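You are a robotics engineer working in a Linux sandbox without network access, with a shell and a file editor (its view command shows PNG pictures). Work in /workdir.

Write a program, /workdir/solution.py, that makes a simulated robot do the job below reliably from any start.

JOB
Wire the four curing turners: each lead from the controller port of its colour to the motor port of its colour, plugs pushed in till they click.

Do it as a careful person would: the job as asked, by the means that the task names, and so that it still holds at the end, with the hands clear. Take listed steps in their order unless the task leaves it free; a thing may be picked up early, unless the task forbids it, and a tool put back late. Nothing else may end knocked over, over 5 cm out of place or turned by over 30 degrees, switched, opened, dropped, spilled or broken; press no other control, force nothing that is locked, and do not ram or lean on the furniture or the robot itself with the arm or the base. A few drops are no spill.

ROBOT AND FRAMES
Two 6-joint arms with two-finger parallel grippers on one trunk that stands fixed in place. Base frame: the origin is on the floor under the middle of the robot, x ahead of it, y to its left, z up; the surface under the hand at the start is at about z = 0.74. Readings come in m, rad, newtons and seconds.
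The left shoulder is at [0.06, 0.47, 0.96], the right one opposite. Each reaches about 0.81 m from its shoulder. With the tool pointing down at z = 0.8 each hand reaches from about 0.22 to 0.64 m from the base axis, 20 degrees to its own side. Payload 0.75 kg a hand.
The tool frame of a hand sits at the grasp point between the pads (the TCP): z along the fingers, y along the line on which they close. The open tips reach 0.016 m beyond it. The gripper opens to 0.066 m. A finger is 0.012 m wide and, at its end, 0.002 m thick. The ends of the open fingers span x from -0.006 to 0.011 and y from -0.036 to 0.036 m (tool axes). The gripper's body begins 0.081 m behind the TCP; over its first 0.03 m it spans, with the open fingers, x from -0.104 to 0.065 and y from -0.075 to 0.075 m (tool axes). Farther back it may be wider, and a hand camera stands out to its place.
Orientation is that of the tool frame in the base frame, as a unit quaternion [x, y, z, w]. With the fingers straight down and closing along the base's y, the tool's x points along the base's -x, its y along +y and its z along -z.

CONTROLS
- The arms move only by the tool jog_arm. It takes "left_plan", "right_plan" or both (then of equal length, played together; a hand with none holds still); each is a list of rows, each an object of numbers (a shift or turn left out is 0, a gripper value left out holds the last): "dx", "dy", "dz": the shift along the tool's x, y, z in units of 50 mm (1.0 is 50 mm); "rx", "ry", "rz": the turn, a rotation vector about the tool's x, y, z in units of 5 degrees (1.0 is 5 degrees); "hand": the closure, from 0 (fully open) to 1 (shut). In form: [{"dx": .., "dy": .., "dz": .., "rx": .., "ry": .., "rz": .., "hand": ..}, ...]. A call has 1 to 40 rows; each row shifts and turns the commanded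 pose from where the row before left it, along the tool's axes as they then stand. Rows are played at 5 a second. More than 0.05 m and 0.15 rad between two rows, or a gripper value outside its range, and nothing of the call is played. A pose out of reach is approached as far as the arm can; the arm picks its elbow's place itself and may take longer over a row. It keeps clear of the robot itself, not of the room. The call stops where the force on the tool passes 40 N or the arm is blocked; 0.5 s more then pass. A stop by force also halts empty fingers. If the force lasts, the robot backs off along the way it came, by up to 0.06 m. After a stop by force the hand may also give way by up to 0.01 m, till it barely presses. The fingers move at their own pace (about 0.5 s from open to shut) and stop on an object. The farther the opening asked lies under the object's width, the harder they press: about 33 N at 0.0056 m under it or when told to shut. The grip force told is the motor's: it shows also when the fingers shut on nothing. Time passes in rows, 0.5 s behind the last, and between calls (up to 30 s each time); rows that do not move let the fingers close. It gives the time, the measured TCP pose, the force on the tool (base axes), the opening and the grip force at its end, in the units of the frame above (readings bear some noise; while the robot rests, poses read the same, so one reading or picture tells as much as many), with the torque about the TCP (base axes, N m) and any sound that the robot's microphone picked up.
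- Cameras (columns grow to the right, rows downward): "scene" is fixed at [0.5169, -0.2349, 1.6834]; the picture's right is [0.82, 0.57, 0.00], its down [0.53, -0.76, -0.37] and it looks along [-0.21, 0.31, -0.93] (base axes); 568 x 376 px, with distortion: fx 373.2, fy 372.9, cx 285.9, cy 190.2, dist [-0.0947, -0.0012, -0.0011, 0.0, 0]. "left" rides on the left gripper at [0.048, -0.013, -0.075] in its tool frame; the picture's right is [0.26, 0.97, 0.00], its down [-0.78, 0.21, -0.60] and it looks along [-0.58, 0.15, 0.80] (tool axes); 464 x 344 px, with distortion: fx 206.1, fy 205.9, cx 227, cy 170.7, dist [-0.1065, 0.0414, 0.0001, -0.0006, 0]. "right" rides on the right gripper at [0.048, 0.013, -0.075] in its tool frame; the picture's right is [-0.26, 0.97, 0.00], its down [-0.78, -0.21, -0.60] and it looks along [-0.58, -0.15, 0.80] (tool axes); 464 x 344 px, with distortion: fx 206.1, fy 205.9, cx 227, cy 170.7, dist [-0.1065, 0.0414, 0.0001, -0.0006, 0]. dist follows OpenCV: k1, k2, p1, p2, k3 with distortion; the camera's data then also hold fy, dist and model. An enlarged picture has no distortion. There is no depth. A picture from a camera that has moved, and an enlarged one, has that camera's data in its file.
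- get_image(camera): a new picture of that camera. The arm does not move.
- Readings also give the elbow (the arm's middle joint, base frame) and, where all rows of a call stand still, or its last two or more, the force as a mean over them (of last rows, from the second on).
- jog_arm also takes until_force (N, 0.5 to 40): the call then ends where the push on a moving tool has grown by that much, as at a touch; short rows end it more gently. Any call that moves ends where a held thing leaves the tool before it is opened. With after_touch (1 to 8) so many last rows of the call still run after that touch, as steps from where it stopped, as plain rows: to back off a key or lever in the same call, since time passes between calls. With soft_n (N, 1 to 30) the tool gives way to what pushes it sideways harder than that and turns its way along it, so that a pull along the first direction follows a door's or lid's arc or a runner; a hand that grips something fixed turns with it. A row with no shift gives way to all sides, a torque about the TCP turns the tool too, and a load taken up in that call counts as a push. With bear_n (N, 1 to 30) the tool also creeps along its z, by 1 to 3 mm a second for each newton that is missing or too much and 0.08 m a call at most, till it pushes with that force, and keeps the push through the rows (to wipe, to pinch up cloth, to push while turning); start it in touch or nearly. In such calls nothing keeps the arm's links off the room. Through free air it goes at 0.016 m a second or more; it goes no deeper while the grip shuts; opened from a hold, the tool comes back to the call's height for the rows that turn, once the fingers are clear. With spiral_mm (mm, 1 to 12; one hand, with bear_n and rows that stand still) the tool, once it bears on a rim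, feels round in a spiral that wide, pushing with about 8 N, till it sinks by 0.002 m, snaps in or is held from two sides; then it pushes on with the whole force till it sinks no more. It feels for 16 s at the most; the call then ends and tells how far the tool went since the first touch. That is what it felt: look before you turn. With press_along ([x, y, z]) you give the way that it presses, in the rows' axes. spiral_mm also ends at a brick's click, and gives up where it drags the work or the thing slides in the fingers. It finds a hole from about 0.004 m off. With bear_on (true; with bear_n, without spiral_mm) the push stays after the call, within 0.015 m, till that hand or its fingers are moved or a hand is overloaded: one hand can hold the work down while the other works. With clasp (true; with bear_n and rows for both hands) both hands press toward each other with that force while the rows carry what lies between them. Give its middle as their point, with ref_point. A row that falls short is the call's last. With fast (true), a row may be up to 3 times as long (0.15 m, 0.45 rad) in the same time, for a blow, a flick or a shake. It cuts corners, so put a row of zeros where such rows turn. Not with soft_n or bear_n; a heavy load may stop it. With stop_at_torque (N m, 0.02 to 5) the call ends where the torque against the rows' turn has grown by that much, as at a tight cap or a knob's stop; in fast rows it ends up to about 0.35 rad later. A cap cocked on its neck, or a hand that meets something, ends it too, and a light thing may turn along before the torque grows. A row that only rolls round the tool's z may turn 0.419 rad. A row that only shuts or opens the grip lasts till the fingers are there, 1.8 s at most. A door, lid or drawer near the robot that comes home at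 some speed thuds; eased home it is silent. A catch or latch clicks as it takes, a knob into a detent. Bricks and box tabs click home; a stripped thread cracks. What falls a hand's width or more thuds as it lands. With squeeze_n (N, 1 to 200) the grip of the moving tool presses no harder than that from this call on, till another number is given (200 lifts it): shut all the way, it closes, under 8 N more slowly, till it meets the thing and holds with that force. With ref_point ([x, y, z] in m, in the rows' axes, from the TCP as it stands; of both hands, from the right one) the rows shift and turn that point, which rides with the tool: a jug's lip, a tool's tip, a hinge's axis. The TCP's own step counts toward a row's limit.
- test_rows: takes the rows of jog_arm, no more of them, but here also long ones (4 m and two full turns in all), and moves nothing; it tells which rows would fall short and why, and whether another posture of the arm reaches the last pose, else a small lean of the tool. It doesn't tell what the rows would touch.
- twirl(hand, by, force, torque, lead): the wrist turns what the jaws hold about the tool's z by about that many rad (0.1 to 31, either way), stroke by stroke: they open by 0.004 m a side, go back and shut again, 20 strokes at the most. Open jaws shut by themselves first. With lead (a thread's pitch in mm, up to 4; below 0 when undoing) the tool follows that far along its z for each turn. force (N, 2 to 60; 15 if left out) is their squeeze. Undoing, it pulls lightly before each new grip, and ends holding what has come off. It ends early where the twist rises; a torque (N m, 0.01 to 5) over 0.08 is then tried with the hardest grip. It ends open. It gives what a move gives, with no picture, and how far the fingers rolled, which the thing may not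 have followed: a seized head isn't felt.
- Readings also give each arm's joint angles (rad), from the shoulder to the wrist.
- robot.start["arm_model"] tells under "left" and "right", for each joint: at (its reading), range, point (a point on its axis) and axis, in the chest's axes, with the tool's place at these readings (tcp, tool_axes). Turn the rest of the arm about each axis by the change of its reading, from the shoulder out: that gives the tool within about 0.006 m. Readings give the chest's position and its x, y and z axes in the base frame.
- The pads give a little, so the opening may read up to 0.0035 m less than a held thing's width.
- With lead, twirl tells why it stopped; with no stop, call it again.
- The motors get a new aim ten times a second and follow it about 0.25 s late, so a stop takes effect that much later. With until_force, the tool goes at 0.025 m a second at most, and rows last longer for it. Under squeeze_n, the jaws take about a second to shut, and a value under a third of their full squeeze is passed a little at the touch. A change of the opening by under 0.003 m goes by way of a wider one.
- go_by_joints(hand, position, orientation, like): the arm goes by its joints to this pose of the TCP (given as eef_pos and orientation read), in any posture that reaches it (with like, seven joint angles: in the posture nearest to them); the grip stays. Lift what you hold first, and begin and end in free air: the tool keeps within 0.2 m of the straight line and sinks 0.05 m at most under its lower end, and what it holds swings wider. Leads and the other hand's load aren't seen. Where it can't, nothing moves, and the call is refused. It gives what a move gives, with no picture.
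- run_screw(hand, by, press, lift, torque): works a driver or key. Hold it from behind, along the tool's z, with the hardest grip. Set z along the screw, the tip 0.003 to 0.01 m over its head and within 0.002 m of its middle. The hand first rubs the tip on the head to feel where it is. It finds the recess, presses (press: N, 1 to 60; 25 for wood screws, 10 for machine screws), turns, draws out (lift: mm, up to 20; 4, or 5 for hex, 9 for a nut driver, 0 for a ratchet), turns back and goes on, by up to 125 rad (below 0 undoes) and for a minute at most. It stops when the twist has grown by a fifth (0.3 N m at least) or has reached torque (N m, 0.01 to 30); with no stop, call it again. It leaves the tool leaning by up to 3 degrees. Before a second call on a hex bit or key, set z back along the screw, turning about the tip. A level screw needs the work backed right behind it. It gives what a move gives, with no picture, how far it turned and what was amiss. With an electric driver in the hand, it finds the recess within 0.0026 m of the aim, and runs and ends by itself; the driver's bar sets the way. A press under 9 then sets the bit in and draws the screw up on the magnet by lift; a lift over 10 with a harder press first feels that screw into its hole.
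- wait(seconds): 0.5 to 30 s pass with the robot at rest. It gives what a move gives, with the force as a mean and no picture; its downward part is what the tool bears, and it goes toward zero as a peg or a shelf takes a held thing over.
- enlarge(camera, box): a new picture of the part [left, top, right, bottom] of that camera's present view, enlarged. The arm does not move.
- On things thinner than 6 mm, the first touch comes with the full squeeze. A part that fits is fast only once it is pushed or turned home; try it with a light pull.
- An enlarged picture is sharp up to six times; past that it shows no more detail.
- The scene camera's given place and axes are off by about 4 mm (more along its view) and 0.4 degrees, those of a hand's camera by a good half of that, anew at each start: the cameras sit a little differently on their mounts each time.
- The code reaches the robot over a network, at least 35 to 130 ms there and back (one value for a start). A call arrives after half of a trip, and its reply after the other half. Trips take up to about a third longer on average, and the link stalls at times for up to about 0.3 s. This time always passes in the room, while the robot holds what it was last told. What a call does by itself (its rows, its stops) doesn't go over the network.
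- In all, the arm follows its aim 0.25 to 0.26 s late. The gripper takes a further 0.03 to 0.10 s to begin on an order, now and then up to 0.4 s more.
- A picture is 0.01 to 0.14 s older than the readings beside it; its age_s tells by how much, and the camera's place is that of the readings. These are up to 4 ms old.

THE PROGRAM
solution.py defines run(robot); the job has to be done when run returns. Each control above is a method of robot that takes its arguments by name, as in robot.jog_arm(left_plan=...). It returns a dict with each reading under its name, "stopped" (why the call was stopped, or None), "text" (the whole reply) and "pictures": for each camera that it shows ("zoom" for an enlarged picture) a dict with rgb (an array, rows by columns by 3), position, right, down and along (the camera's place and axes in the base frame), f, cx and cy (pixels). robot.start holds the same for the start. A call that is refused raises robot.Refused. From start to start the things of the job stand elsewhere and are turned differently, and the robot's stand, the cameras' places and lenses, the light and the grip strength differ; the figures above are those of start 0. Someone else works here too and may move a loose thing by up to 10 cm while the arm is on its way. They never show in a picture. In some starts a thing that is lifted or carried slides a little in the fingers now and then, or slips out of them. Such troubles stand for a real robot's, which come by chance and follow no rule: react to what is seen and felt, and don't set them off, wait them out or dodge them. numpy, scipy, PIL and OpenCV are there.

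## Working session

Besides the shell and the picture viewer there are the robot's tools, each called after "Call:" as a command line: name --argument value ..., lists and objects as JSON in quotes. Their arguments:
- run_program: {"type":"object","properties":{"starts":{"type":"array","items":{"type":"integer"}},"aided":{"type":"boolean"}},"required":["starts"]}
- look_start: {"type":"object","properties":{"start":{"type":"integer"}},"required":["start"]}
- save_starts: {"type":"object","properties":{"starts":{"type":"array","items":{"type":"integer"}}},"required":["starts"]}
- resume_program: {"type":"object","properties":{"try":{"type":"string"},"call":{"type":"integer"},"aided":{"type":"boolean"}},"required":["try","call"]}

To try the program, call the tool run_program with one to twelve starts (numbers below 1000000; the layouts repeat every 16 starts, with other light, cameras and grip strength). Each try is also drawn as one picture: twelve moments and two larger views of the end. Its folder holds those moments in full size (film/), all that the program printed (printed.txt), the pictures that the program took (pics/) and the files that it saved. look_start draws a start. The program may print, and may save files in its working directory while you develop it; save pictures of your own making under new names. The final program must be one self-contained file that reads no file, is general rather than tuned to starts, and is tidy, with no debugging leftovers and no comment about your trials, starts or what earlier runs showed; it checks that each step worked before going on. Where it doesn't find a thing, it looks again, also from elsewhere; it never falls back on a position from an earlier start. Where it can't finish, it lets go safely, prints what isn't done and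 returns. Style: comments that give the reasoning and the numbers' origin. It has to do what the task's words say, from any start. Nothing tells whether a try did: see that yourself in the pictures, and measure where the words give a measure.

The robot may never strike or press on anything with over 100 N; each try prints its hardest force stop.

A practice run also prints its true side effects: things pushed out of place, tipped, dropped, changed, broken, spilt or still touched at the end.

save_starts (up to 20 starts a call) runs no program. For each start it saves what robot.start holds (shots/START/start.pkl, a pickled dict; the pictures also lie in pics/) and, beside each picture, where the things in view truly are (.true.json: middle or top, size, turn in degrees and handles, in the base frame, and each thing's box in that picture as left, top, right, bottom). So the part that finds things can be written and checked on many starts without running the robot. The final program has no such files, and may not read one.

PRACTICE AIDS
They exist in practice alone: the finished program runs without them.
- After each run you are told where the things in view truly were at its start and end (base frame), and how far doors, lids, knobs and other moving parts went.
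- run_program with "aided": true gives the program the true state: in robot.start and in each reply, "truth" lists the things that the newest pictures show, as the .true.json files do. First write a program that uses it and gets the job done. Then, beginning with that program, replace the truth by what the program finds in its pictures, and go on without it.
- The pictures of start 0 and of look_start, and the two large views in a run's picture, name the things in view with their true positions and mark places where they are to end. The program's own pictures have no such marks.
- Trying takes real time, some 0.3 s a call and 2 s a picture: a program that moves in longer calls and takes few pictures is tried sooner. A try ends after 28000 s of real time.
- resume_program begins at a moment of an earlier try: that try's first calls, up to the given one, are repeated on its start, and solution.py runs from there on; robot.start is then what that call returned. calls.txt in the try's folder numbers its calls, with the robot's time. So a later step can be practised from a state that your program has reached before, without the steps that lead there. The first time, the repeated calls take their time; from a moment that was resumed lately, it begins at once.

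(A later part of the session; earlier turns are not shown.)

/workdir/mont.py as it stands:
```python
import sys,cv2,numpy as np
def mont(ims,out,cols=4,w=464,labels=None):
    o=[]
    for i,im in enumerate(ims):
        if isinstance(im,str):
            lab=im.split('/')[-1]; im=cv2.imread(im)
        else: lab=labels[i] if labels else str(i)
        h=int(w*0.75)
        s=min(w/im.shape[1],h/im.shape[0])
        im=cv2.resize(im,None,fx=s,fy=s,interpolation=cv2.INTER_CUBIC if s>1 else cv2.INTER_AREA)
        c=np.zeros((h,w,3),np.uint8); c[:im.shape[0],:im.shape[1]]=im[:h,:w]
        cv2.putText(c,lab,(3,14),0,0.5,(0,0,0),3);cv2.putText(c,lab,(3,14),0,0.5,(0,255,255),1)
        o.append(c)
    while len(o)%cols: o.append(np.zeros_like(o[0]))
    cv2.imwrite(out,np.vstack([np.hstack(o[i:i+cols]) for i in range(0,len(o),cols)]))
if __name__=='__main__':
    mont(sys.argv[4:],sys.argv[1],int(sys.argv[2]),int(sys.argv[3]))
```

```bash
cd /workdir && cat p5_hands.py p6_job.py x_dev.py
```

```text
# ---------------------------------------------------------------- taking hold

LEAN = 22 * DEG
EASY_STRETCH, FULL_STRETCH = 0.55, 0.585
RIG_TOP = 0.84
CARRY_Z = 0.86
# Corners of the hand in the tool's frame: fingertips, fingers, the rack they run on, and the body's two ends.
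HAND = np.array([[x, y * side, z] for xs, y, z in (
    ((-0.006, 0.011), 0.016, 0.016), ((-0.015, 0.02), 0.04, -0.04), ((-0.03, 0.03), 0.075, -0.081),
    ((-0.104, 0.065), 0.035, -0.081)) for x in xs for side in (-1, 1)])
Grasp = namedtuple('Grasp', 'cost tool opening held firm on_body')


def strain(arm, tool, chart):
    """The cost of a pose for this arm: nothing if it is easy, endless if it is out of reach or touches the rig."""
    wrist = arm.wrist(tool)
    corners = carry(tool, HAND)
    # The wrist rolls 175 degrees either way from the line to the shoulder.
    twist = np.arctan2(-tool[1, 0], -tool[0, 0]) - np.arctan2(wrist[1], wrist[0])
    if (np.linalg.norm(wrist) > FULL_STRETCH or abs(twist) > 155 * DEG or corners[:, 0].min() < 0.17
            or np.any((chart.before_row(corners) < 5 * MM) & (corners[:, 2] < RIG_TOP + 5 * MM))):
        return np.inf
    return 0.5 * max(0, np.linalg.norm(wrist) - EASY_STRETCH) / (FULL_STRETCH - EASY_STRETCH)


def on_table(spot, roll, opening):
    """The tool's pose over a spot with its lowest fingertip on the table."""
    tool = tool_pose([*spot[:2, 3], 0], heading_of(spot), LEAN, roll)
    tips = [[x, y, 0.016] for x in (-0.006, 0.011) for y in (-opening / 2, opening / 2)]
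    tool[2, 3] = TABLE_Z - carry(tool, tips)[:, 2].min()
    return tool


def holds(plug, chart):
    """Ways to put the fingers round a plug or its cable, as (cost, spot, opening, firm, on the body)."""
    body = flat(plug.pose)
    foreign = np.max([layer for colour, layer in chart.cables.items() if colour != plug.colour], axis=0)
    # The leaning fingers cover about 10 mm to either side of the TCP, and 6 mm outward from the pads.
    span = (-10 * MM, 10 * MM)
    for along in (-4, 1, -9, 10, -16):
        spot = body @ frame([along * MM, 0, 0])
        # Only a hold near the middle both takes a push and leaves the plug's front free.
        firm = -10 < along < 2
        across = chart.area(chart.any_cable, spot, span, (0, 5 * MM))
        for opening in (28 * MM, 22 * MM):
            flanks = (9.5 * MM, opening / 2 + 6 * MM)
            cost = (chart.area(chart.solid, spot, span, flanks) / 8 + across / 10
                    + chart.area(chart.any_cable, spot, span, flanks) / 250
                    + 0.01 * abs(along + 4) + 0.3 * (opening < 25 * MM))
            yield cost, spot, opening, firm, True
    for number, spot in list(enumerate(chart.follow(plug, 0.1)))[2::2]:
        opening = 16 * MM
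        cost = (chart.area(chart.solid, spot, span, (0, opening / 2 + 6 * MM)) / 8
                + chart.area(foreign, spot, span, (0, opening / 2 + 3 * MM)) / 15
                + chart.area(chart.cables[plug.colour], spot, span, (6 * MM, opening / 2 + 3 * MM)) / 15)
        # The farther from the plug, the less it is known where the plug will come to lie.
        yield cost + 0.6 + 0.06 * number, spot @ frame([-3 * MM, 0, 0]), opening, False, False


def grasps(arm, plug, chart, ways):
    """This arm's cheapest grasp of a plug; one that is not fit for plugging in costs a further move."""
    best = None
    for cost, spot, opening, firm, on_body in sorted(ways, key=lambda way: way[0]):
        for turn, roll in product((0, np.pi), np.array([0, 12, -12]) * DEG):
            facing = spot @ level([0, 0, 0], turn)
            tool = on_table(facing, roll, opening)
            total = cost + strain(arm, tool, chart) + 0.6 * bool(roll) + 2.0 * (not firm or bool(turn))
            if total < (best.cost if best else np.inf):
                held = np.linalg.inv(on_table(facing, 0, opening)) @ flat(plug.pose, LYING_Z)
                best = Grasp(total, tool, opening, held, firm and not turn, on_body)
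    return best


def raised(pose, height):
    return frame([0, 0, height]) @ pose


def at_height(pose, z):
    return raised(pose, z - pose[2, 3])


def feel_down(arm, goal, beyond):
    """Lower the tool till it touches; returns how far above the goal it stopped."""
    for _ in range(2):
        # A joint that turns round can pass for a touch, so a stop too high up is tried once more.
        arm.move(arm.shifted([0, 0, goal[2, 3] - beyond - arm.pose[2, 3]]), stride=0.005, rest=0, until_force=6)
        if arm.pose[2, 3] - goal[2, 3] < 4 * MM:
            break
    return arm.pose[2, 3] - goal[2, 3]


def pick(arm, plug, grasp, row):
    """Take a plug up from the table; returns the grasp, or None with the hand empty and above it."""
    hover = raised(grasp.tool, 0.065)
    arm.move(raised(hover, 0.04), hover, width=grasp.opening, stride=0.04, rest=2)
    chart = Chart([arm.look_at(carry(plug.pose, [[0, 0, 0], [-0.04, 0, 0]]), 0.04)], row)
    near = [p for p in chart.plugs if p.colour == plug.colour and distance(p.pose, plug.pose) < 0.03]
    if not near:
        print(f'  the {plug.colour} plug is not where it was seen')
        return None
    plug = min(near, key=lambda p: distance(p.pose, plug.pose))
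    grasp = grasps(arm, plug, chart, list(holds(plug, chart)))
    if grasp is None:
        return None
    # The plug's own height tells where the table lies in this arm's readings here.
    goal = raised(grasp.tool, np.clip(plug.pose[2, 3] - LYING_Z, -4 * MM, 2 * MM)) @ frame([0, -arm.pad_offset, 0])
    arm.move(raised(goal, 0.032), width=grasp.opening, rest=0)
    arm.settle(raised(goal, 0.021), 1.5 * MM, level_only=True)
    above = feel_down(arm, goal, 8 * MM)
    if above < 8 * MM:
        arm.move(arm.shifted([0, 0, 1.5 * MM]), rest=0)
        arm.grip(0)
        wanted = (0.012, 0.0155) if grasp.on_body else (0.001, 0.008)
        if wanted[0] < arm.width < wanted[1]:
            shift = np.linalg.inv(arm.pose) @ frame(goal[:3, 3] - arm.pose[:3, 3]) @ arm.pose
            held = frame(shift[:3, 3] * [1, 0, 1]) @ grasp.held
            arm.move(arm.shifted([0, 0, 0.03]), at_height(arm.pose, CARRY_Z), rest=0)
            return grasp._replace(held=held)
        print(f'  the fingers closed to {arm.width / MM:.1f} mm, not on the {plug.colour} plug')
        arm.grip(grasp.opening)
    else:
        print(f'  a finger stopped {above / MM:.0f} mm above the table')
    arm.move(arm.shifted([0, 0, 0.06]), rest=0)
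    return None


def put_down(arm, grasp, spot):
    """Lay the held plug on a spot; one that hangs by its cable is drawn backward into line."""
    goal = spot @ np.linalg.inv(grasp.held)
    start = goal if grasp.on_body else frame(0.03 * spot[:3, 0]) @ goal
    arm.move(at_height(arm.pose, max(arm.pose[2, 3], CARRY_Z)), at_height(start, CARRY_Z), raised(start, 0.025), rest=0)
    arm.settle(raised(goal, 0.012), 4 * MM, level_only=True)
    feel_down(arm, goal, 6 * MM)
    arm.grip(grasp.opening)
    arm.move(arm.shifted([0, 0, 0.06]), rest=0)


# ---------------------------------------------------------------- plugging in

def facing(port, held, gap, roll):
    """The tool's pose that puts the held plug's tip this far before a port."""
    return port @ nudge([-TIP - gap, 0, 0, roll, 0, 0]) @ np.linalg.inv(held)


def roll_for(arm, port, held):
    """The least roll about the round barrel that brings a port within easy reach, and the stretch then."""
    for roll in np.arange(0, 25, 3) * DEG * -arm.side:
        stretch = arm.stretch(facing(port, held, -BARREL_LENGTH, roll))
        if stretch < EASY_STRETCH:
            break
    return roll, stretch


def sight(arm, colour, held, port):
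    """Look between the fingers at the held plug and its port; either comes back as None if it is unclear."""
    view = arm.look_at(np.vstack([carry(port, PORT_MARKS), carry(arm.pose @ held, [[-REAR, 0, 0]])]), 0.010)
    tipped = [arm.pose @ held @ nudge([0, 0, 0, 0, pitch * DEG, 0]) for pitch in (0, -6, 6, -12, 12)]
    guess, _ = match_plug(view, colour, tipped, 7 * MM)
    # The pads fix its roll and heading; it can slide between them and tip.
    plug, share = fit_plug(view, colour, guess, arm.pose @ held, [0.003, 0.0025, 0.003, DEG, 5 * DEG, DEG], held=True)
    seen, label, hole = fit_port(view, colour, port, [0.008] * 3 + [1.5 * DEG] * 3, 0.012)
    if share > 0.7:
        arm.pad_offset += 0.3 * (carry(np.linalg.inv(arm.pose), plug[:3, 3])[1] - arm.pad_offset)
    return (np.linalg.inv(arm.pose) @ plug if share > 0.5 else None), (seen if label > 0.35 else None)


def plug_in(arm, colour, held, port):
    """Push the held plug into a port till it clicks; if it doesn't, it is still in the hand or lost."""
    roll, _ = roll_for(arm, port, held)
    arm.move(at_height(facing(port, held, 0.035, roll), CARRY_Z), rest=0)
    for attempt in range(3):
        # Every step leads forward: a joint that turns round sticks and throws the tool off by a centimetre.
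        arm.move(facing(port, held, 0.035, roll), rest=0)
        for gap in (0.024, 0.016, 0.010):
            if arm.width < 0.011:
                print(f'  the {colour} plug slipped out of the fingers')
                return False
            arm.move(facing(port, held, gap, roll), rest=1)
            now, seen = sight(arm, colour, held, port)
            held, port = (held if now is None else now), (port if seen is None else seen)
        for gap in (0.006, 0.003):
            arm.move(facing(port, held, gap, roll), rest=0)
        axis = [float(v) for v in arm.pose[:3, :3].T @ port[:3, 0]]
        arm.heard.clear()
        arm.jog([{'dx': 0.0}] * 3, bear_n=14 + 3 * attempt, spiral_mm=4 + attempt, press_along=axis)
        if any('snap' in sound for sound in arm.heard):
            arm.grip(0.028)
            arm.move(arm.shifted([0, 0, 0.03]), arm.shifted([-0.02, 0, 0.08]), rest=0)
            return True
        print(f'  no click from the {colour} plug')
        arm.move(arm.shifted(-0.015 * port[:3, 0] + [0, 0, 0.004]), rest=0)
    return False


# ---------------------------------------------------------------- the job

# The cable is 0.36 m long; its ends can lie about this far apart before it pulls.
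SLACK_SPAN = 0.28


class Job:
    def __init__(self, arms, ports):
        self.arms, self.ports = arms, ports
        self.row = level(np.mean([p[:3, 3] for p in ports.values()], axis=0),
                         np.mean([heading_of(p) for p in ports.values()]))
        self.filled = set()
        self.misses = []

    def watch_pose(self, arm, shift=0.0):
        aim = self.row[1, 3] + 0.15 * arm.side
        return facing_down(arm, [self.row[0, 3] - 0.225 + shift, 0.2 * arm.side, 1.10], 15 * DEG,
                           np.arctan2(aim - 0.2 * arm.side, 0.36))

    def look(self):
        move_both(self.arms, {name: self.watch_pose(arm) for name, arm in self.arms.items()})
        return Chart([arm.look([112, 0, 342, 172]) for arm in self.arms.values()], self.row)

    def free_ports(self, colour):
        return [name for name in self.ports if name[0] == colour and name not in self.filled]

    def partner(self, plug, chart):
        """Where the lead's other plug is, or None if that is unknown."""
        others = [p.pose for p in chart.plugs if p.colour == plug.colour and p is not plug]
        others += [self.ports[name] @ frame([-BODY[0] / 2, 0, 0]) for name in self.filled if name[0] == plug.colour]
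        return others[0] if others else None

    def pull(self, plug, goal, chart):
        """The cost of dragging the lead's other plug along."""
        partner = self.partner(plug, chart)
        if partner is None:
            return 0.0
        return 15 * max(0, distance(*(p @ frame([-REAR, 0, 0]) for p in (partner, goal))) - SLACK_SPAN)

    def best_port(self, arm, plug, held, chart):
        """The cheapest free port for this plug within this arm's reach, as (cost, name)."""
        options = [(np.inf, None)]
        for name in self.free_ports(plug.colour):
            port = self.ports[name]
            roll, stretch = roll_for(arm, port, held)
            if stretch < FULL_STRETCH:
                options.append((abs(roll) + 15 * max(0, stretch - EASY_STRETCH) + 2 * distance(plug.pose, port)
                                + self.pull(plug, port, chart), name))
        return min(options, key=lambda option: option[0])

    def best_spot(self, arm, plug, grasp, chart):
        """Where to lay a plug so that an arm which reaches its port can take it well, as (cost, pose)."""
        usual = np.linalg.inv(on_table(frame([-4 * MM, 0, 0]), 0, 0)) @ frame([0, 0, LYING_Z])
        takers = [a for a in self.arms.values() if self.best_port(a, plug, usual, chart)[1]]
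        clutter = np.max([chart.solid * 3] + [layer * (0.3 if colour == plug.colour else 1)
                                              for colour, layer in chart.cables.items()], axis=0)
        best = (np.inf, None)
        for x, y, heading in product(np.arange(0.32, self.row[0, 3] - 0.065, 0.015), np.arange(-0.27, 0.271, 0.015),
                                     np.array([0, 25, -25, 60, -60, 100, -100]) * DEG):
            spot = level([x, y, LYING_Z], heading)
            cost = 0.5 * heading ** 2 + 2 * distance(spot, plug.pose)
            if cost > best[0]:
                continue
            cost += strain(arm, spot @ np.linalg.inv(grasp.held), chart) + self.pull(plug, spot, chart)
            if cost > best[0]:
                continue
            cost += min([strain(a, spot @ np.linalg.inv(usual), chart) for a in takers] + [5.0])
            if cost > best[0]:
                continue
            cost += (chart.area(clutter, spot, (-0.03, 0.03), (0, 0.022)) / 150
                     + chart.area(chart.solid, spot, (-0.05, 0.04), (0, 0.035)) / 400)
            if cost < best[0]:
                best = (cost, spot)
        return best

    def choose(self, chart):
        """The plug to take next, with the arm and its grasp."""
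        options = []
        for plug in chart.plugs:
            if not self.free_ports(plug.colour):
                continue
            ways = list(holds(plug, chart))
            span = distance(*(self.ports[plug.colour, kind] for kind in ('motor', 'controller')))
            for arm in self.arms.values():
                grasp = grasps(arm, plug, chart, ways)
                if grasp is None:
                    continue
                cost = self.best_port(arm, plug, grasp.held, chart)[0] if grasp.firm else np.inf
                if cost == np.inf:
                    cost = 1.0 + 2.0 * grasp.firm + self.pull(plug, frame([0.38, 0, LYING_Z]), chart)
                misses = sum(colour == plug.colour and distance(pose, plug.pose) < 0.02 for colour, pose in self.misses)
                options.append((grasp.cost + cost + 1.5 * misses + 4 * span, plug, arm, grasp))
        return min(options, key=lambda option: option[0])[1:] if options else None

    def step(self):
        chart = self.look()
        choice = self.choose(chart)
        if choice is None:
            print('no plug to take')
            return
        plug, arm, grasp = choice
        print(f'{arm.name} hand takes the {plug.colour} plug at {plug.pose[:2, 3].round(3)}')
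        grasp = pick(arm, plug, grasp, self.row)
        if grasp is None:
            self.misses.append((plug.colour, plug.pose))
            return
        name = self.best_port(arm, plug, grasp.held, chart)[1] if grasp.firm else None
        if name and plug_in(arm, plug.colour, grasp.held, self.ports[name]):
            print(f'  clicked into the {name[1]}')
            self.filled.add(name)
        elif arm.width > 0.001:
            spot = self.best_spot(arm, plug, grasp, chart)[1]
            print(f'  laid down at {spot[:2, 3].round(3)}')
            put_down(arm, grasp, spot)


def run(robot):
    arms = {name: Arm(robot, name) for name in SIDE}
    move_both(arms, {name: parking(arm) for name, arm in arms.items()})
    ports = survey_ports(arms)
    job = Job(arms, ports)
    for _ in range(24):
        if len(job.filled) == len(ports):
            break
        job.step()
    job.look()
    print('not plugged in:', [name for name in ports if name not in job.filled])


# ======== dev only
import pickle as _pk, time as _time, traceback as _tb
_notes = open('notes.txt', 'w')
def note(*a):
    print(*a, file=_notes, flush=True)
def fmt(T): return f'{(T[:3,3]*1000).round(1)} h{heading_of(T)/DEG:.0f}'
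class Log:
    def __init__(s, r):
        s.r = r; s.start = r.start; s.Refused = r.Refused; s.log = [('start', {}, r.start)]; s.npic = 0; s.truth = r.start.get('truth')
    def __getattr__(s, n):
        def f(**k):
            r = getattr(s.r, n)(**k)
            slim = dict(r)
            if r.get('pictures'):
                s.npic += 1
                slim['pictures'] = {c: {a: b for a, b in p.items() if a != 'rgb'} for c, p in r['pictures'].items()}
            if r.get('truth'): s.truth = r['truth']
            s.log.append((n, k, slim))
            ex = [l[:110] for l in r['text'].split('\n') if l.startswith(('heard', 'stopped', 'the '))]
            if ex and not 'until_force' in k: note(f'    [{len(s.log)-1}]', ex)
            return r
        return f
    def save(s): _pk.dump(s.log, open('log.pkl', 'wb'))
_R = [None]
def at(): return f'[{len(_R[0].log)-1} p{_R[0].npic}]'
def wrapf(name, after):
    old = globals()[name]
    def f(*a, **k):
        r = old(*a, **k); after(r, *a, **k); return r
    globals()[name] = f
def _tip(arm, held, port):
    rel = between(port, arm.pose @ held @ frame([TIP, 0, 0])); return f'{(rel[:3]*1000).round(1)} {(rel[3:]/DEG).round(0)}'
_last = {}
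wrapf('fit_plug', lambda r, *a, **k: _last.update(plug=r[1]))
wrapf('fit_port', lambda r, *a, **k: _last.update(port=r[1:]))
def _sight(r, arm, colour, held, port):
    h, p = (held if r[0] is None else r[0]), (port if r[1] is None else r[1]); _last.update(h=h, p=p)
    d = between(held, h)
    note('   ', at(), f'sight plug {_last["plug"]:.2f} moved {(d[:3]*1000).round(1)} {d[4]/DEG:.0f} port {_last["port"][0]:.2f} {_last["port"][1]:.2f} moved {(between(port, p)[:3]*1000).round(1)} tip', _tip(arm, h, p))
wrapf('sight', _sight)
wrapf('feel_down', lambda r, arm, goal, b: note('   ', at(), f'feel_down above {r*1000:.1f} off', (between(flat(goal @ level([0,0,0], np.pi)), arm.pose)[:2]*1000).round(1)))
wrapf('pick', lambda r, arm, *a: note('   ', at(), 'pick', r and (round(r.cost, 2), r.opening, r.firm, r.on_body), 'width', arm.width))
_jog = Arm.jog
def _jog2(self, rows, **o):
    if 'bear_n' in o: note('   ', at(), 'before push', _tip(self, _last['h'], _last['p']), 'stretch', round(self.stretch(self.pose), 3), self.force)
    r = _jog(self, rows, **o)
    if 'bear_n' in o: note('   ', at(), 'after push', _tip(self, _last['h'], _last['p']), self.force, self.width)
    return r
Arm.jog = _jog2
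_ci = Chart.__init__
def _ci2(self, views, row):
    _ci(self, views, row)
    note('   ', at(), 'chart', '; '.join(f'{p.colour[0]} {fmt(p.pose)} {p.share:.2f}' for p in self.plugs))
    if len(views) > 1:
        im = np.full(CHART_CELLS + (3,), 255, np.float32)
        for c, bgr in dict(red=(0, 0, 255), yellow=(0, 200, 230), green=(0, 170, 0), blue=(255, 80, 0)).items():
            a = self.cables[c][..., None]; im = im * (1 - a) + a * np.array(bgr)
        im = (im * (1 - 0.35 * self.solid[..., None])).astype(np.uint8)
        for p in self.plugs:
            q = np.int32(cells(carry(p.pose, [[-0.015, 0, 0], [0.025, 0, 0]])))
            cv2.line(im, tuple(map(int, q[0])), tuple(map(int, q[1])), dict(red=(0, 0, 255), yellow=(0, 200, 230), green=(0, 170, 0), blue=(255, 80, 0))[p.colour], 5)
        cv2.line(im, (0, int(cells(row[:3, 3])[1])), (1000, int(cells(row[:3, 3])[1])), (0, 0, 0), 1)
        cv2.line(im, (500, 0), (500, 15), (0, 0, 0), 1)
        cv2.imwrite(f'chart{len(_R[0].log)-1:04d}.png', im[::-1, ::-1][10:, 80:-80])
Chart.__init__ = _ci2
_print = print
def print(*a, **k):
    if 'file' in k: return _print(*a, **k)
    note(at(), *a)
    if a and not str(a[0]).startswith(('left', 'right', '  clicked', '  laid')): _print(*a)
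_run = run
def run(robot):
    np.set_printoptions(suppress=True, linewidth=200)
    _R[0] = Log(robot)
    try:
        _run(_R[0])
    except Exception:
        _print(_tb.format_exc()[-900:])
    finally:
        _R[0].save()
```

```bash
cd /workdir && ls runs runs/012_start7 | head -80 && cat runs/012_start7/notes.txt | cut -c1-220 | head -120
```

```text
runs:
002_start1
003_start0
004_start0
006_start13
006_start3
006_start31
006_start47
007_start0
007_start12
007_start6
007_start9
008_start0
009_start0
010_start0
010_start13
010_start15
010_start8
011_start0
011_start13
011_start15
011_start3
011_start6
011_start8
012_start0
012_start12
012_start7

runs/012_start7:
calls.txt
chart0022.png
chart0046.png
chart0071.png
chart0107.png
chart0122.png
chart0146.png
chart0162.png
chart0188.png
chart0203.png
chart0221.png
chart0245.png
chart0261.png
chart0279.png
chart0303.png
chart0318.png
chart0333.png
chart0344.png
chart0354.png
chart0364.png
chart0374.png
chart0384.png
chart0394.png
chart0406.png
chart0416.png
chart0429.png
film
film.png
log.pkl
notes.txt
pics
printed.txt
solution.py
    [22 p14] chart g [445.8 201.9 745.6] h-34 0.95; g [406.8 147.8 745.8] h-35 0.93; r [ 383.5 -271.   745.7] h6 1.00; r [ 375.5 -204.9  746.5] h6 0.97; y [ 406.3 -100.7  747.4] h19 1.00; y [ 428.5 -162.9  747.4] h19 0.9
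[22 p14] right hand takes the blue plug at [ 0.414 -0.026]
    [24 p15] chart y [ 407.5 -100.3  745.2] h20 0.75; b [414.8 -24.3 745.3] h-22 0.95
    [27 p15] feel_down above 1.1 off [ 1.4 -0.4]
    [30 p15] pick (np.float64(0.04), 0.028, True, True) width 0.0137
    [34 p16] sight plug 0.96 moved [-0.2  2.2  2.7] 1 port 0.75 0.52 moved [-0.1  1.5  1.8] tip [-30.9  -0.5  -4.7] [-0.  2. -0.]
    [36 p17] sight plug 0.94 moved [-0.1  0.1  0.2] 0 port 0.77 0.44 moved [-0.4 -0.2 -0.5] tip [-15.6   0.9  -0.4] [-0.  0.  1.]
    [38 p18] sight plug 0.91 moved [ 0.3 -0.  -0.2] -0 port 0.73 0.46 moved [-0.1 -0.2  0.2] tip [-9.4 -0.4  0.2] [ 0. -0. -0.]
    [40 p18] before push [-2.5  0.1  0.7] [ 0. -0. -0.] stretch 0.52 [ -9.7 -10.6   2.4]
    [41] ['the right tool went since the first touch: [0.0057, 0.0001, -0.0001]', 'heard: snap', 'stopped in row 3 (right hand): it sank and bears again, or is held from two sides; the commanded pose is now t']
    [41 p18] after push [12.3  0.4 -2.8] [-1.  2.  0.] [-5.1 -7.2 -0.5] 0.0136
[43 p18]   clicked into the controller
    [46 p20] chart y [ 408.2 -102.8  746.2] h17 0.98; g [446.3 202.4 745.5] h-34 0.95; g [407.4 148.2 745.8] h-35 0.96; r [ 383.5 -271.2  745.7] h6 1.00; r [ 375.6 -205.   746.5] h6 0.97; y [ 428.5 -163.1  747.3] h20 1.0
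[46 p20] right hand takes the blue plug at [0.445 0.026]
    [48 p21] chart b [443.8  27.1 744.4] h25 0.91
    [52 p21] feel_down above 1.6 off [0.  1.2]
    [55 p21] pick (np.float64(0.12), 0.028, True, True) width 0.0138
    [59 p22] sight plug 0.87 moved [0.2 1.7 1.8] -2 port 0.66 0.82 moved [-2.   1.4  1.7] tip [-26.1  -5.8  -3.7] [ 0. -1. -2.]
    [61 p23] sight plug 1.00 moved [-1.1  0.3  1. ] 2 port 0.80 0.82 moved [ 0.1 -0.2 -0.1] tip [-17.9   1.   -0.2] [-0.  2.  0.]
    [63 p24] sight plug 0.93 moved [ 0.1  0.  -0.1] -0 port 0.75 0.80 moved [ 0.4  0.1 -0.2] tip [-10.   -1.1  -0.5] [-0. -0. -0.]
    [65 p24] before push [-2.5 -0.6  0.5] [ 0.  0. -0.] stretch 0.455 [-8.6 -6.4  2.2]
    [66] ['the right tool went since the first touch: [0.0061, 0.0001, -0.0011]', 'heard: snap', 'stopped in row 3 (right hand): it sank and bears again, or is held from two sides; the commanded pose is now t']
    [66 p24] after push [13.3 -0.3 -3.2] [-1.  2. -0.] [0.2 0.8 1.6] 0.0138
[68 p24]   clicked into the motor
    [71 p26] chart g [446.1 202.2 745.7] h-34 0.95; g [407.2 148.1 745.9] h-35 0.95; r [ 375.5 -205.4  746.4] h6 0.99; r [ 383.2 -271.5  745.8] h6 1.00; y [ 428.3 -163.7  747.2] h19 0.97; y [ 406.1 -101.1  747.2] h20 0.7
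[71 p26] right hand takes the red plug at [ 0.383 -0.271]
    [73 p27] chart r [ 383.8 -268.9  745.1] h6 0.95
    [77 p27] feel_down above 2.0 off [-1.3 -1.8]
    [80 p27] pick (0.0, 0.028, True, True) width 0.0142
    [84 p28] sight plug 0.94 moved [0.8 2.  2.9] -3 port 0.50 1.02 moved [-0.9  0.8  1.4] tip [-29.5  -0.6  -4.2] [24. -2. -2.]
    [86 p29] sight plug 0.96 moved [-0.4  0.1  0.4] 1 port 0.50 0.72 moved [-0.3 -0.   0.3] tip [-14.   -1.6  -0.1] [24.  1.  0.]
    [88 p30] sight plug 0.89 moved [-0.   0.   0.1] 0 port 0.55 0.72 moved [0.2 0.  0. ] tip [-10.2  -0.6  -0.2] [24.  0.  0.]
    [90 p30] before push [-4.7  2.7  0.5] [24. -0. -0.] stretch 0.554 [-12.4 -11.7   3. ]
    [91] ['the right tool went since the first touch: [0.0007, 0.0094, -0.0033]']
    [91 p30] after push [ 2.8 23.2 -8.7] [23.  3.  3.] [-17.2  -6.9   1.7] 0.0142
[91 p30]   no click from the red plug
    [95 p31] sight plug 0.98 moved [ 0.1  0.  -0.2] -0 port 0.55 0.93 moved [-0.1 -0.4 -0.2] tip [-29.   -1.4   3.8] [24. -1.  1.]
    [97 p32] sight plug 1.00 moved [-0.2  0.   0.2] 0 port 0.68 0.57 moved [ 0.2  0.2 -0. ] tip [-15.4   3.1  10.2] [24. -0.  0.]
    [99 p33] sight plug 0.94 moved [ 0.2 -0.  -0.2] -0 port 0.55 0.75 moved [-0.4  0.1  0.2] tip [-11.   1.   1.] [24. -0.  0.]
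    [101 p33] before push [-2.2  0.1 -1.5] [24.  0.  0.] stretch 0.554 [-10.1 -13.8   2.7]
    [102] ['the right tool went since the first touch: [0.0072, 0.0013, -0.0029]', 'heard: snap', 'stopped in row 3 (right hand): the force on the tool passed its limit at 40 N (the readings are from after the']
    [102 p33] after push [12.6  3.1 -6.4] [22.  3.  1.] [1.7 1.9 1.9] 0.0142
[104 p33]   clicked into the controller
    [107 p35] chart g [445.9 202.1 745.6] h-34 0.95; g [407.1 148.  745.7] h-36 0.95; r [ 379.7 -199.8  746.5] h-73 0.69; y [ 428.3 -163.4  746.7] h20 1.00; y [ 405.6 -100.8  747.3] h20 0.74
[107 p35] right hand takes the yellow plug at [ 0.428 -0.163]
    [109 p36] chart y [ 429.  -161.2  744.9] h20 0.99
    [115 p36] feel_down above 1.2 off [2.8 0.5]
[117 p36]   the fingers closed to 2.5 mm, not on the yellow plug
    [119 p36] pick None width 0.0275
    [122 p38] chart g [445.8 202.6 745.8] h-34 0.97; g [407.  148.4 745.8] h-35 0.93; r [ 395.6 -200.4  745.4] h-62 1.00; y [ 462.3 -147.   747.1] h20 0.88; y [ 406.4 -100.6  747.2] h20 0.83
[122 p38] left hand takes the green plug at [0.407 0.148]
    [124 p39] chart g [445.1 203.8 746. ] h-34 0.73; g [406.7 149.3 745.2] h-35 0.75
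    [127 p39] feel_down above 2.5 off [0.6 0.5]
    [130 p39] pick (0.0, 0.028, True, True) width 0.0137
    [134 p40] sight plug 0.96 moved [0.5 0.2 1.8] -1 port 0.55 0.61 moved [1.9 1.  0.9] tip [-33.6  -2.3  -6.2] [-24.  -1.   1.]
    [136 p41] sight plug 0.91 moved [ 0.3  0.2 -0.5] 0 port 0.50 0.57 moved [ 0.3  0.2 -0.3] tip [-13.3   2.    0. ] [-24.   0.   1.]
    [138 p42] sight plug 0.93 moved [-0.4 -0.1  0.4] 1 port 0.59 0.53 moved [ 0.3 -0.2  0.2] tip [-13.4  -2.3   0.4] [-24.   1.  -0.]
    [140 p42] before push [-2.6 -0.5  1. ] [-24.  -0.   0.] stretch 0.562 [-8.   7.1  2.7]
    [141] ['the left tool went since the first touch: [0.006, -0.0001, -0.0002]', 'heard: snap', 'stopped in row 3 (left hand): it sank and bears again, or is held from two sides; the commanded pose is now th']
    [141 p42] after push [11.8  0.1 -3.2] [-23.   2.  -0.] [-1.7  1.8  4.1] 0.0137
[143 p42]   clicked into the controller
    [146 p44] chart g [442.7 148.2 746.4] h57 0.90; r [ 395.5 -200.6  745.4] h-62 1.00; y [ 462.2 -147.1  747. ] h20 0.88; y [ 406.3 -100.8  747.1] h20 0.85
[146 p44] right hand takes the red plug at [ 0.395 -0.201]
    [148 p45] chart r [ 398.7 -198.3  745.3] h-63 1.00
    [151 p45] feel_down above 1.5 off [ 1.  -0.8]
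    [154 p45] pick (0.0, 0.028, True, True) width 0.0141
[154 p45]   laid down at [0.395 0.015]
    [157 p45] feel_down above -0.3 off [ 2.5 -1.6]
    [162 p47] chart g [440.2 142.  745.7] h44 0.95; r [398.7 -19.  745.2] h-19 0.99; y [ 462.1 -147.   747. ] h20 0.88; y [ 406.4 -100.6  747. ] h20 0.81
[162 p47] left hand takes the red plug at [ 0.399 -0.019]
    [164 p48] chart r [400.1 -19.3 744.4] h-18 0.99
    [169 p48] feel_down above 3.1 off [ 1.1 -1.7]
    [172 p48] pick (0.0, 0.028, True, True) width 0.0139
    [176 p49] sight plug 0.98 moved [-0.6  0.3  2.5] 4 port 0.70 0.75 moved [0.4 1.1 0.1] tip [-29.2   1.   -2.7] [-1.  5. -0.]
    [178 p50] sight plug 0.98 moved [-0.4 -0.1  0.3] 1 port 0.64 0.53 moved [-0.3 -0.  -0.1] tip [-12.9   3.9  -2.1] [-0.  1.  0.]
    [180 p51] sight plug 0.96 moved [-0.1 -0.1  0.1] -0 port 0.73 0.58 moved [ 0.4  0.3 -0.1] tip [-10.2  -0.4   1.6] [ 0.  0. -0.]
    [182 p51] before push [-3.6 -0.  -1.6] [-0.  0.  0.] stretch 0.483 [-7.8  7.   2.8]
    [183] ['the left tool went since the first touch: [0.0056, 0.0, 0.0005]', 'heard: snap', 'stopped in row 3 (left hand): it sank and bears again, or is held from two sides; the commanded pose is now th']
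    [183 p51] after push [11.5  0.5 -2.2] [1. 1. 0.] [0.  0.1 1.3] 0.0139
[185 p51]   clicked into the motor
    [188 p53] chart g [493.  168.9 746.2] h44 0.93; y [ 462.4 -146.8  746.9] h20 0.88; y [ 406.4 -100.5  747.1] h20 0.83
[188 p53] left hand takes the green plug at [0.493 0.169]
    [190 p54] chart g [491.3 173.9 743.9] h47 0.99
    [199 p54] feel_down above 18.4 off [1.5 0.9]
[199 p54]   a finger stopped 18 mm above the table
    [200 p54] pick None width 0.0275
    [203 p56] chart g [493.  168.8 746. ] h43 0.96; y [ 462.5 -146.7  746.9] h20 0.88; y [ 406.5 -100.4  747.2] h19 0.84
[203 p56] right hand takes the yellow plug at [ 0.406 -0.1  ]
    [205 p57] chart y [408.7 -98.5 745.6] h19 0.66
    [210 p57] feel_down above 4.1 off [ 3.3 -0.7]
    [213 p57] pick (2.27, 0.028, False, True) width 0.014
[213 p57]   laid down at [ 0.35 -0.06]
    [216 p57] feel_down above -3.4 off [-0.1  1.3]
    [221 p59] chart g [493.4 168.9 746. ] h44 0.96; y [356.3 -56.3 745.7] h12 0.97; y [ 427.6 -136.2  746.5] h1 0.84
[221 p59] right hand takes the yellow plug at [ 0.356 -0.056]
    [223 p60] chart y [356.1 -55.9 745.3] h12 0.99
    [226 p60] feel_down above 1.1 off [-0.5 -0.2]
    [229 p60] pick (0.0, 0.028, True, True) width 0.0137
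    [233 p61] sight plug 0.98 moved [0.  2.1 1.9] -1 port 0.52 0.65 moved [-0.8  1.   1.5] tip [-27.   -1.8  -5.3] [18.  0. -0.]
    [235 p62] sight plug 0.98 moved [ 0.1  0.  -0.1] -0 port 0.57 0.57 moved [0.  0.  0.5] tip [-14.6  -0.8  -1.2] [18. -0.  0.]
    [237 p63] sight plug 0.98 moved [-0.  0.  0.] 0 port 0.61 0.62 moved [-0.2 -0.  -0.3] tip [-9.3  0.9  0.7] [18. -0.  0.]
    [239 p63] before push [-3.5 -0.2 -0.3] [18.  0.  0.] stretch 0.538 [-10.9 -11.1   2.4]
    [240] ['the right tool went since the first touch: [0.0063, 0.0003, -0.0007]', 'heard: snap', 'stopped in row 3 (right hand): it sank and bears again, or is held from two sides; the commanded pose is now t']
    [240 p63] after push [13.2  1.2 -3. ] [17.  2.  1.] [1.6 2.4 2.5] 0.0137
[242 p63]   clicked into the controller
    [245 p65] chart g [493.3 168.8 746.3] h43 0.95; y [ 428.6 -132.4  746.3] h-35 0.81
[245 p65] right hand takes the yellow plug at [ 0.429 -0.132]
    [247 p66] chart y [ 430.5 -130.7  746.9] h-40 0.58
    [250 p66] feel_down above 0.0 off [ 2.6 -2.8]
    [253 p66] pick (2.72, 0.016, False, False) width 0.0024
[253 p66]   laid down at [0.32 0.06]
    [256 p66] feel_down above -1.8 off [-1.  -1.6]
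    [261 p68] chart y [361.6  53.3 746.9] h112 0.92; g [492.4 169.1 746.2] h45 0.95
[261 p68] left hand takes the yellow plug at [0.362 0.053]
    [263 p69] chart y [359.   56.8 750.6] h111 0.61
    [268 p69] feel_down above -1.9 off [ 1.1 -0.8]
    [271 p69] pick (2.05, 0.028, False, True) width 0.0138
[271 p69]   laid down at [0.335 0.105]
    [274 p69] feel_down above 1.6 off [ 2.  -1.2]
    [279 p71] chart y [349.4  98.7 746.6] h81 0.84; g [491.1 166.  746.1] h44 0.99
```

View /workdir/start0/pics/000_scene.png

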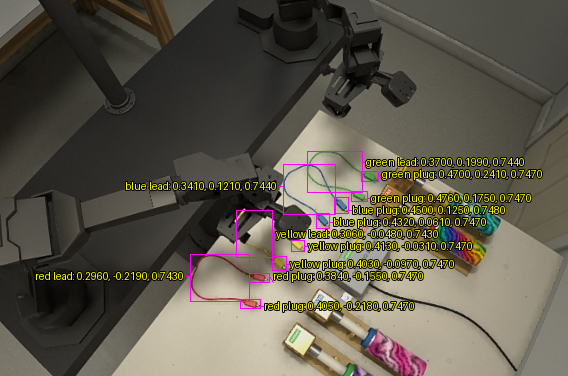

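```bash
cd /workdir && cat cm.py && python3 cm.py 012_start7 3 0 15 && cp v/c.png v/c7.png && python3 cm.py 012_start12 3 0 18 && cp v/c.png v/c12.png
```

```text
import sys,glob,cv2,numpy as np
run=sys.argv[1]; cols=int(sys.argv[2]) if len(sys.argv)>2 else 4
fs=sorted(glob.glob(f'/workdir/runs/{run}/chart*.png'))
if len(sys.argv)>3: fs=fs[int(sys.argv[3]):int(sys.argv[4])]
o=[]
for f in fs:
    im=cv2.imread(f)[:320]; im=cv2.resize(im,None,fx=1640/cols/im.shape[1],fy=1640/cols/im.shape[1],interpolation=cv2.INTER_AREA)
    cv2.putText(im,f[-8:-4],(3,im.shape[0]-5),0,0.5,(0,0,0),1); im[:,-1]=0; im[-1]=0; o.append(im)
while len(o)%cols: o.append(np.zeros_like(o[0]))
cv2.imwrite('/workdir/v/c.png',np.vstack([np.hstack(o[i:i+cols]) for i in range(0,len(o),cols)]))
```

View /workdir/v/c7.png

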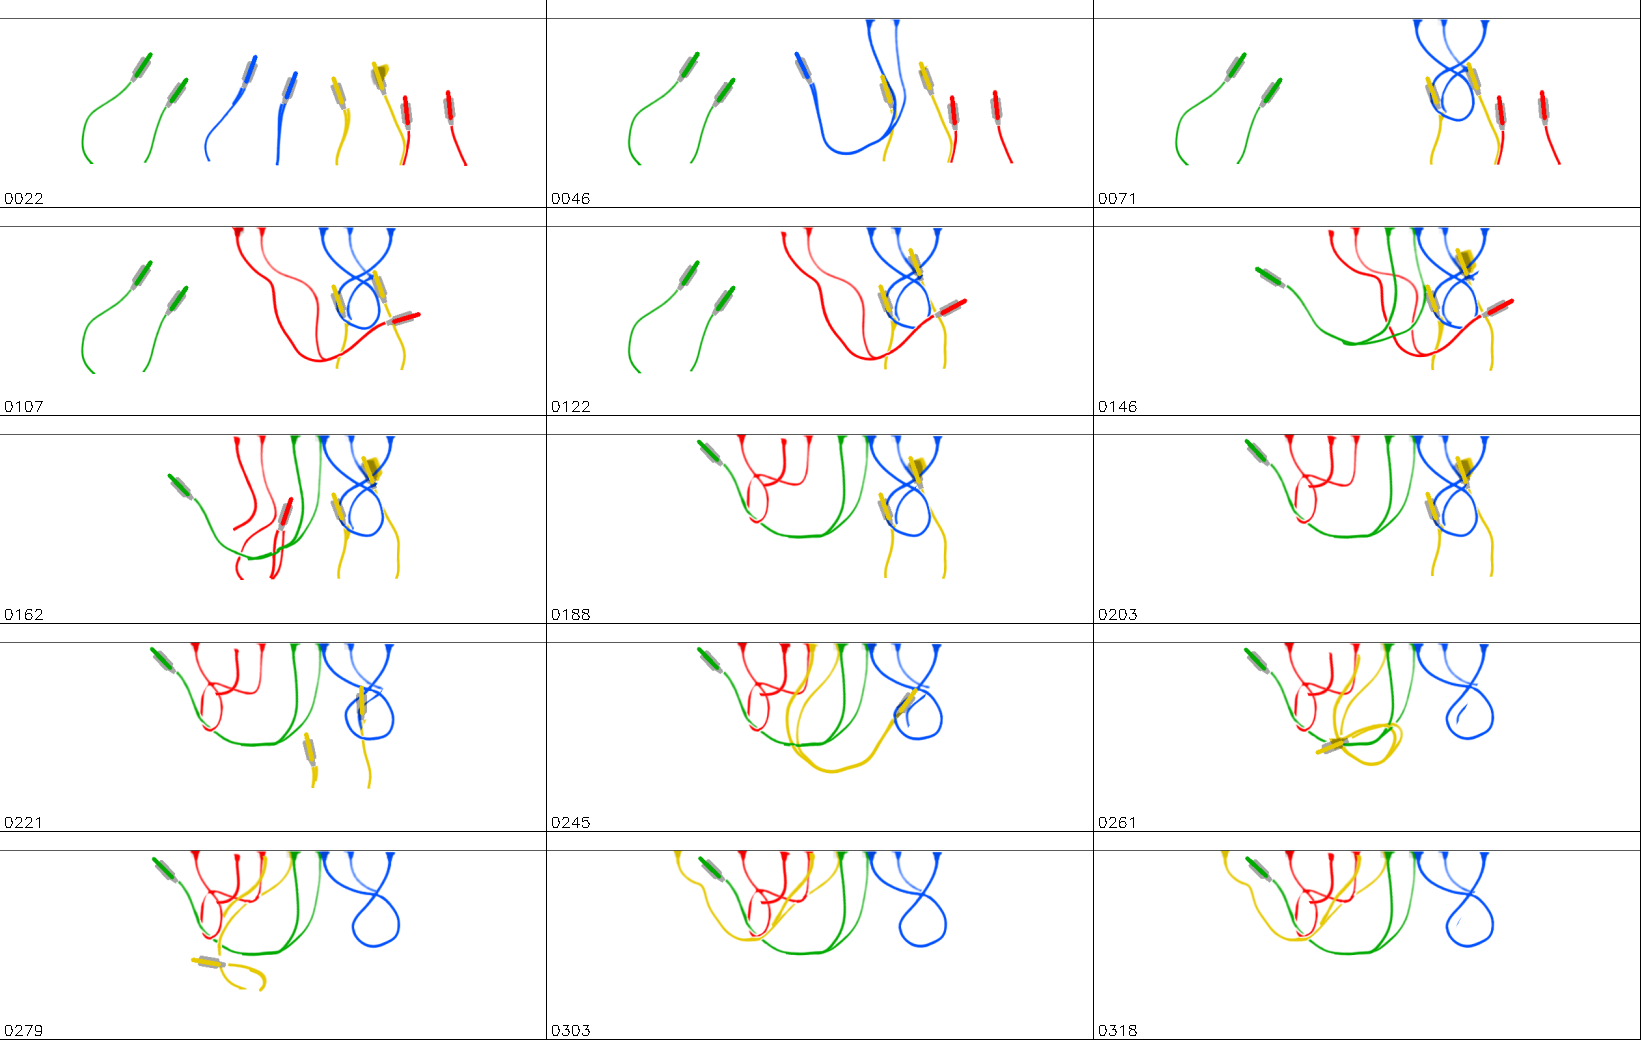

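View /workdir/runs/012_start7/film.png

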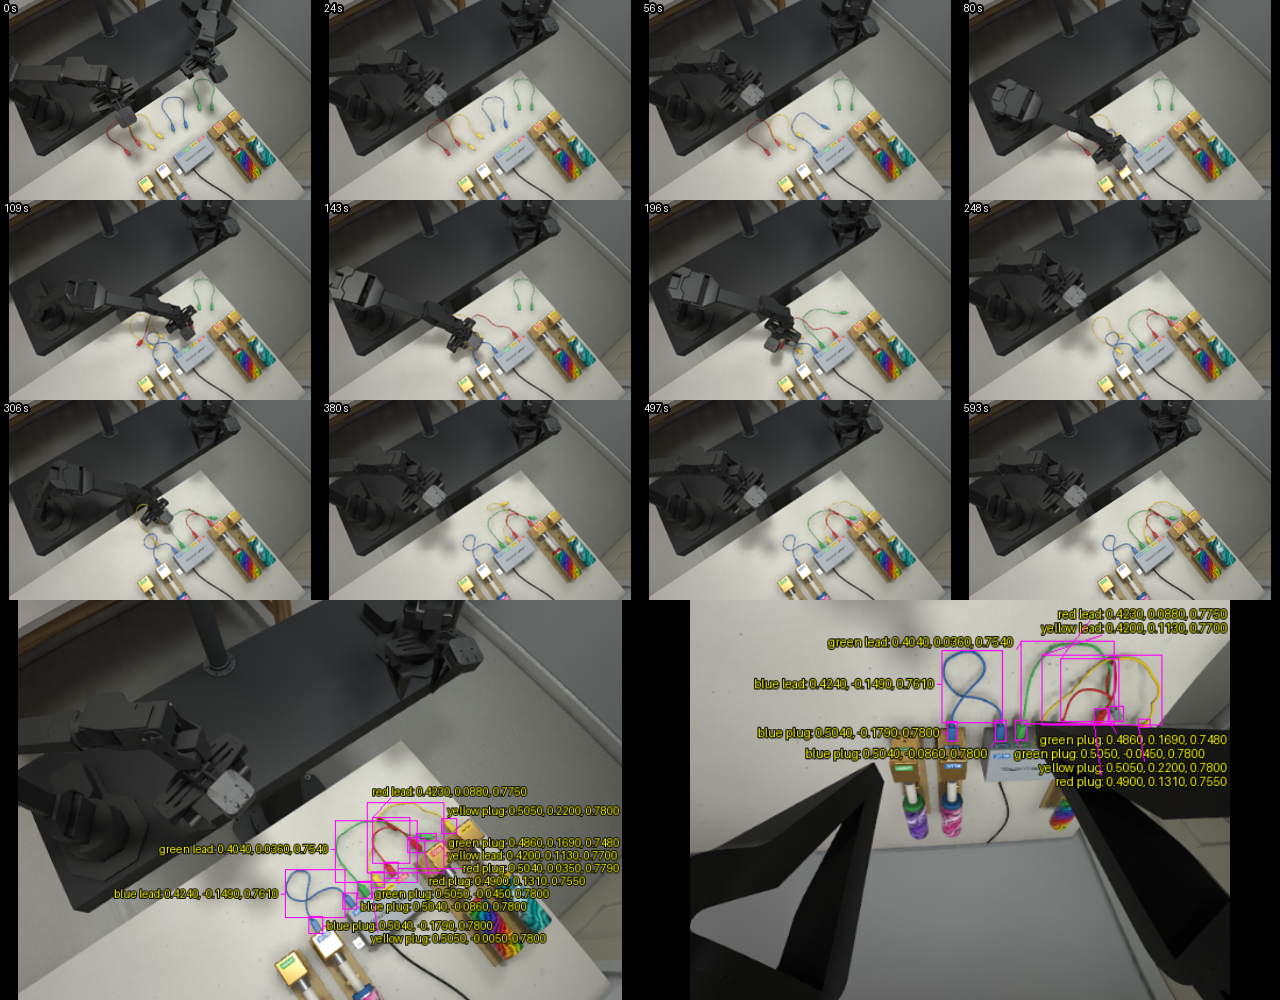

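```bash
cd /workdir && ls shots && python3 mont.py v/a.png 4 1800 $(for i in 0 1 2 3 4 5 6 7 8 9 10 11 12 13 14 15; do ls shots/$i/pics/*scene*.png | head -1; done)
```

```text
0
1
10
11
12
13
14
15
16
17
2
22
28
3
31
4
47
5
6
7
8
9
```

View /workdir/v/a.png

```text
read_image /workdir/v/a.png failed: ret.returncode=1, ret.stderr=b'convert: the picture is 7200x5400 pixels; each side may be at most 4096\n'
```

```bash
cd /workdir && python3 mont.py v/a.png 4 480 $(for i in 0 1 2 3 4 5 6 7 8 9 10 11 12 13 14 15; do ls shots/$i/pics/*scene*.png | head -1; done); cat shots/0/pics/*scene*.true.json | head -c 1500
```

```text
{"time_s": 0.0, "things": [{"name": "green lead", "centre": [0.37, 0.199, 0.744], "corners": [[0.319, 0.23, 0.744], [0.325, 0.152, 0.745], [0.453, 0.174, 0.748], [0.448, 0.239, 0.747]], "top_z": 0.748, "box": [307, 151, 362, 192]}, {"name": "green plug", "centre": [0.47, 0.241, 0.747], "size": [0.015, 0.015, 0.05], "yaw": -85.0, "tilt": 90, "foot_top_z": [0.74, 0.755], "box": [361, 171, 378, 181]}, {"name": "green plug", "centre": [0.476, 0.175, 0.747], "size": [0.015, 0.015, 0.05], "yaw": -86.0, "tilt": 90, "foot_top_z": [0.74, 0.755], "box": [351, 191, 367, 201]}, {"name": "blue lead", "centre": [0.341, 0.121, 0.744], "corners": [[0.285, 0.094, 0.742], [0.411, 0.067, 0.747], [0.429, 0.131, 0.748], [0.312, 0.176, 0.742]], "top_z": 0.748, "box": [283, 164, 335, 214]}, {"name": "blue plug", "centre": [0.45, 0.125, 0.748], "size": [0.015, 0.015, 0.05], "yaw": -106.0, "tilt": 89, "foot_top_z": [0.74, 0.756], "box": [334, 197, 348, 213]}, {"name": "blue plug", "centre": [0.432, 0.061, 0.747], "size": [0.015, 0.015, 0.05], "yaw": -106.0, "tilt": 90, "foot_top_z": [0.74, 0.755], "box": [316, 213, 329, 228]}, {"name": "yellow lead", "centre": [0.306, -0.048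, 0.743], "corners": [[0.251, -0.077, 0.742], [0.381, -0.093, 0.747], [0.391, -0.028, 0.747], [0.264, -0.006, 0.742]], "top_z": 0.747, "box": [236, 210, 272, 257]}, {"name": "yellow plug", "centre": [0.413, -0.031, 0.747], "size": [0.015, 0.015, 0.05], "yaw": -99.0, "tilt": 90, "foot_top_z": [0.74, 0.755], "box": [291, 240, 304, 2
```

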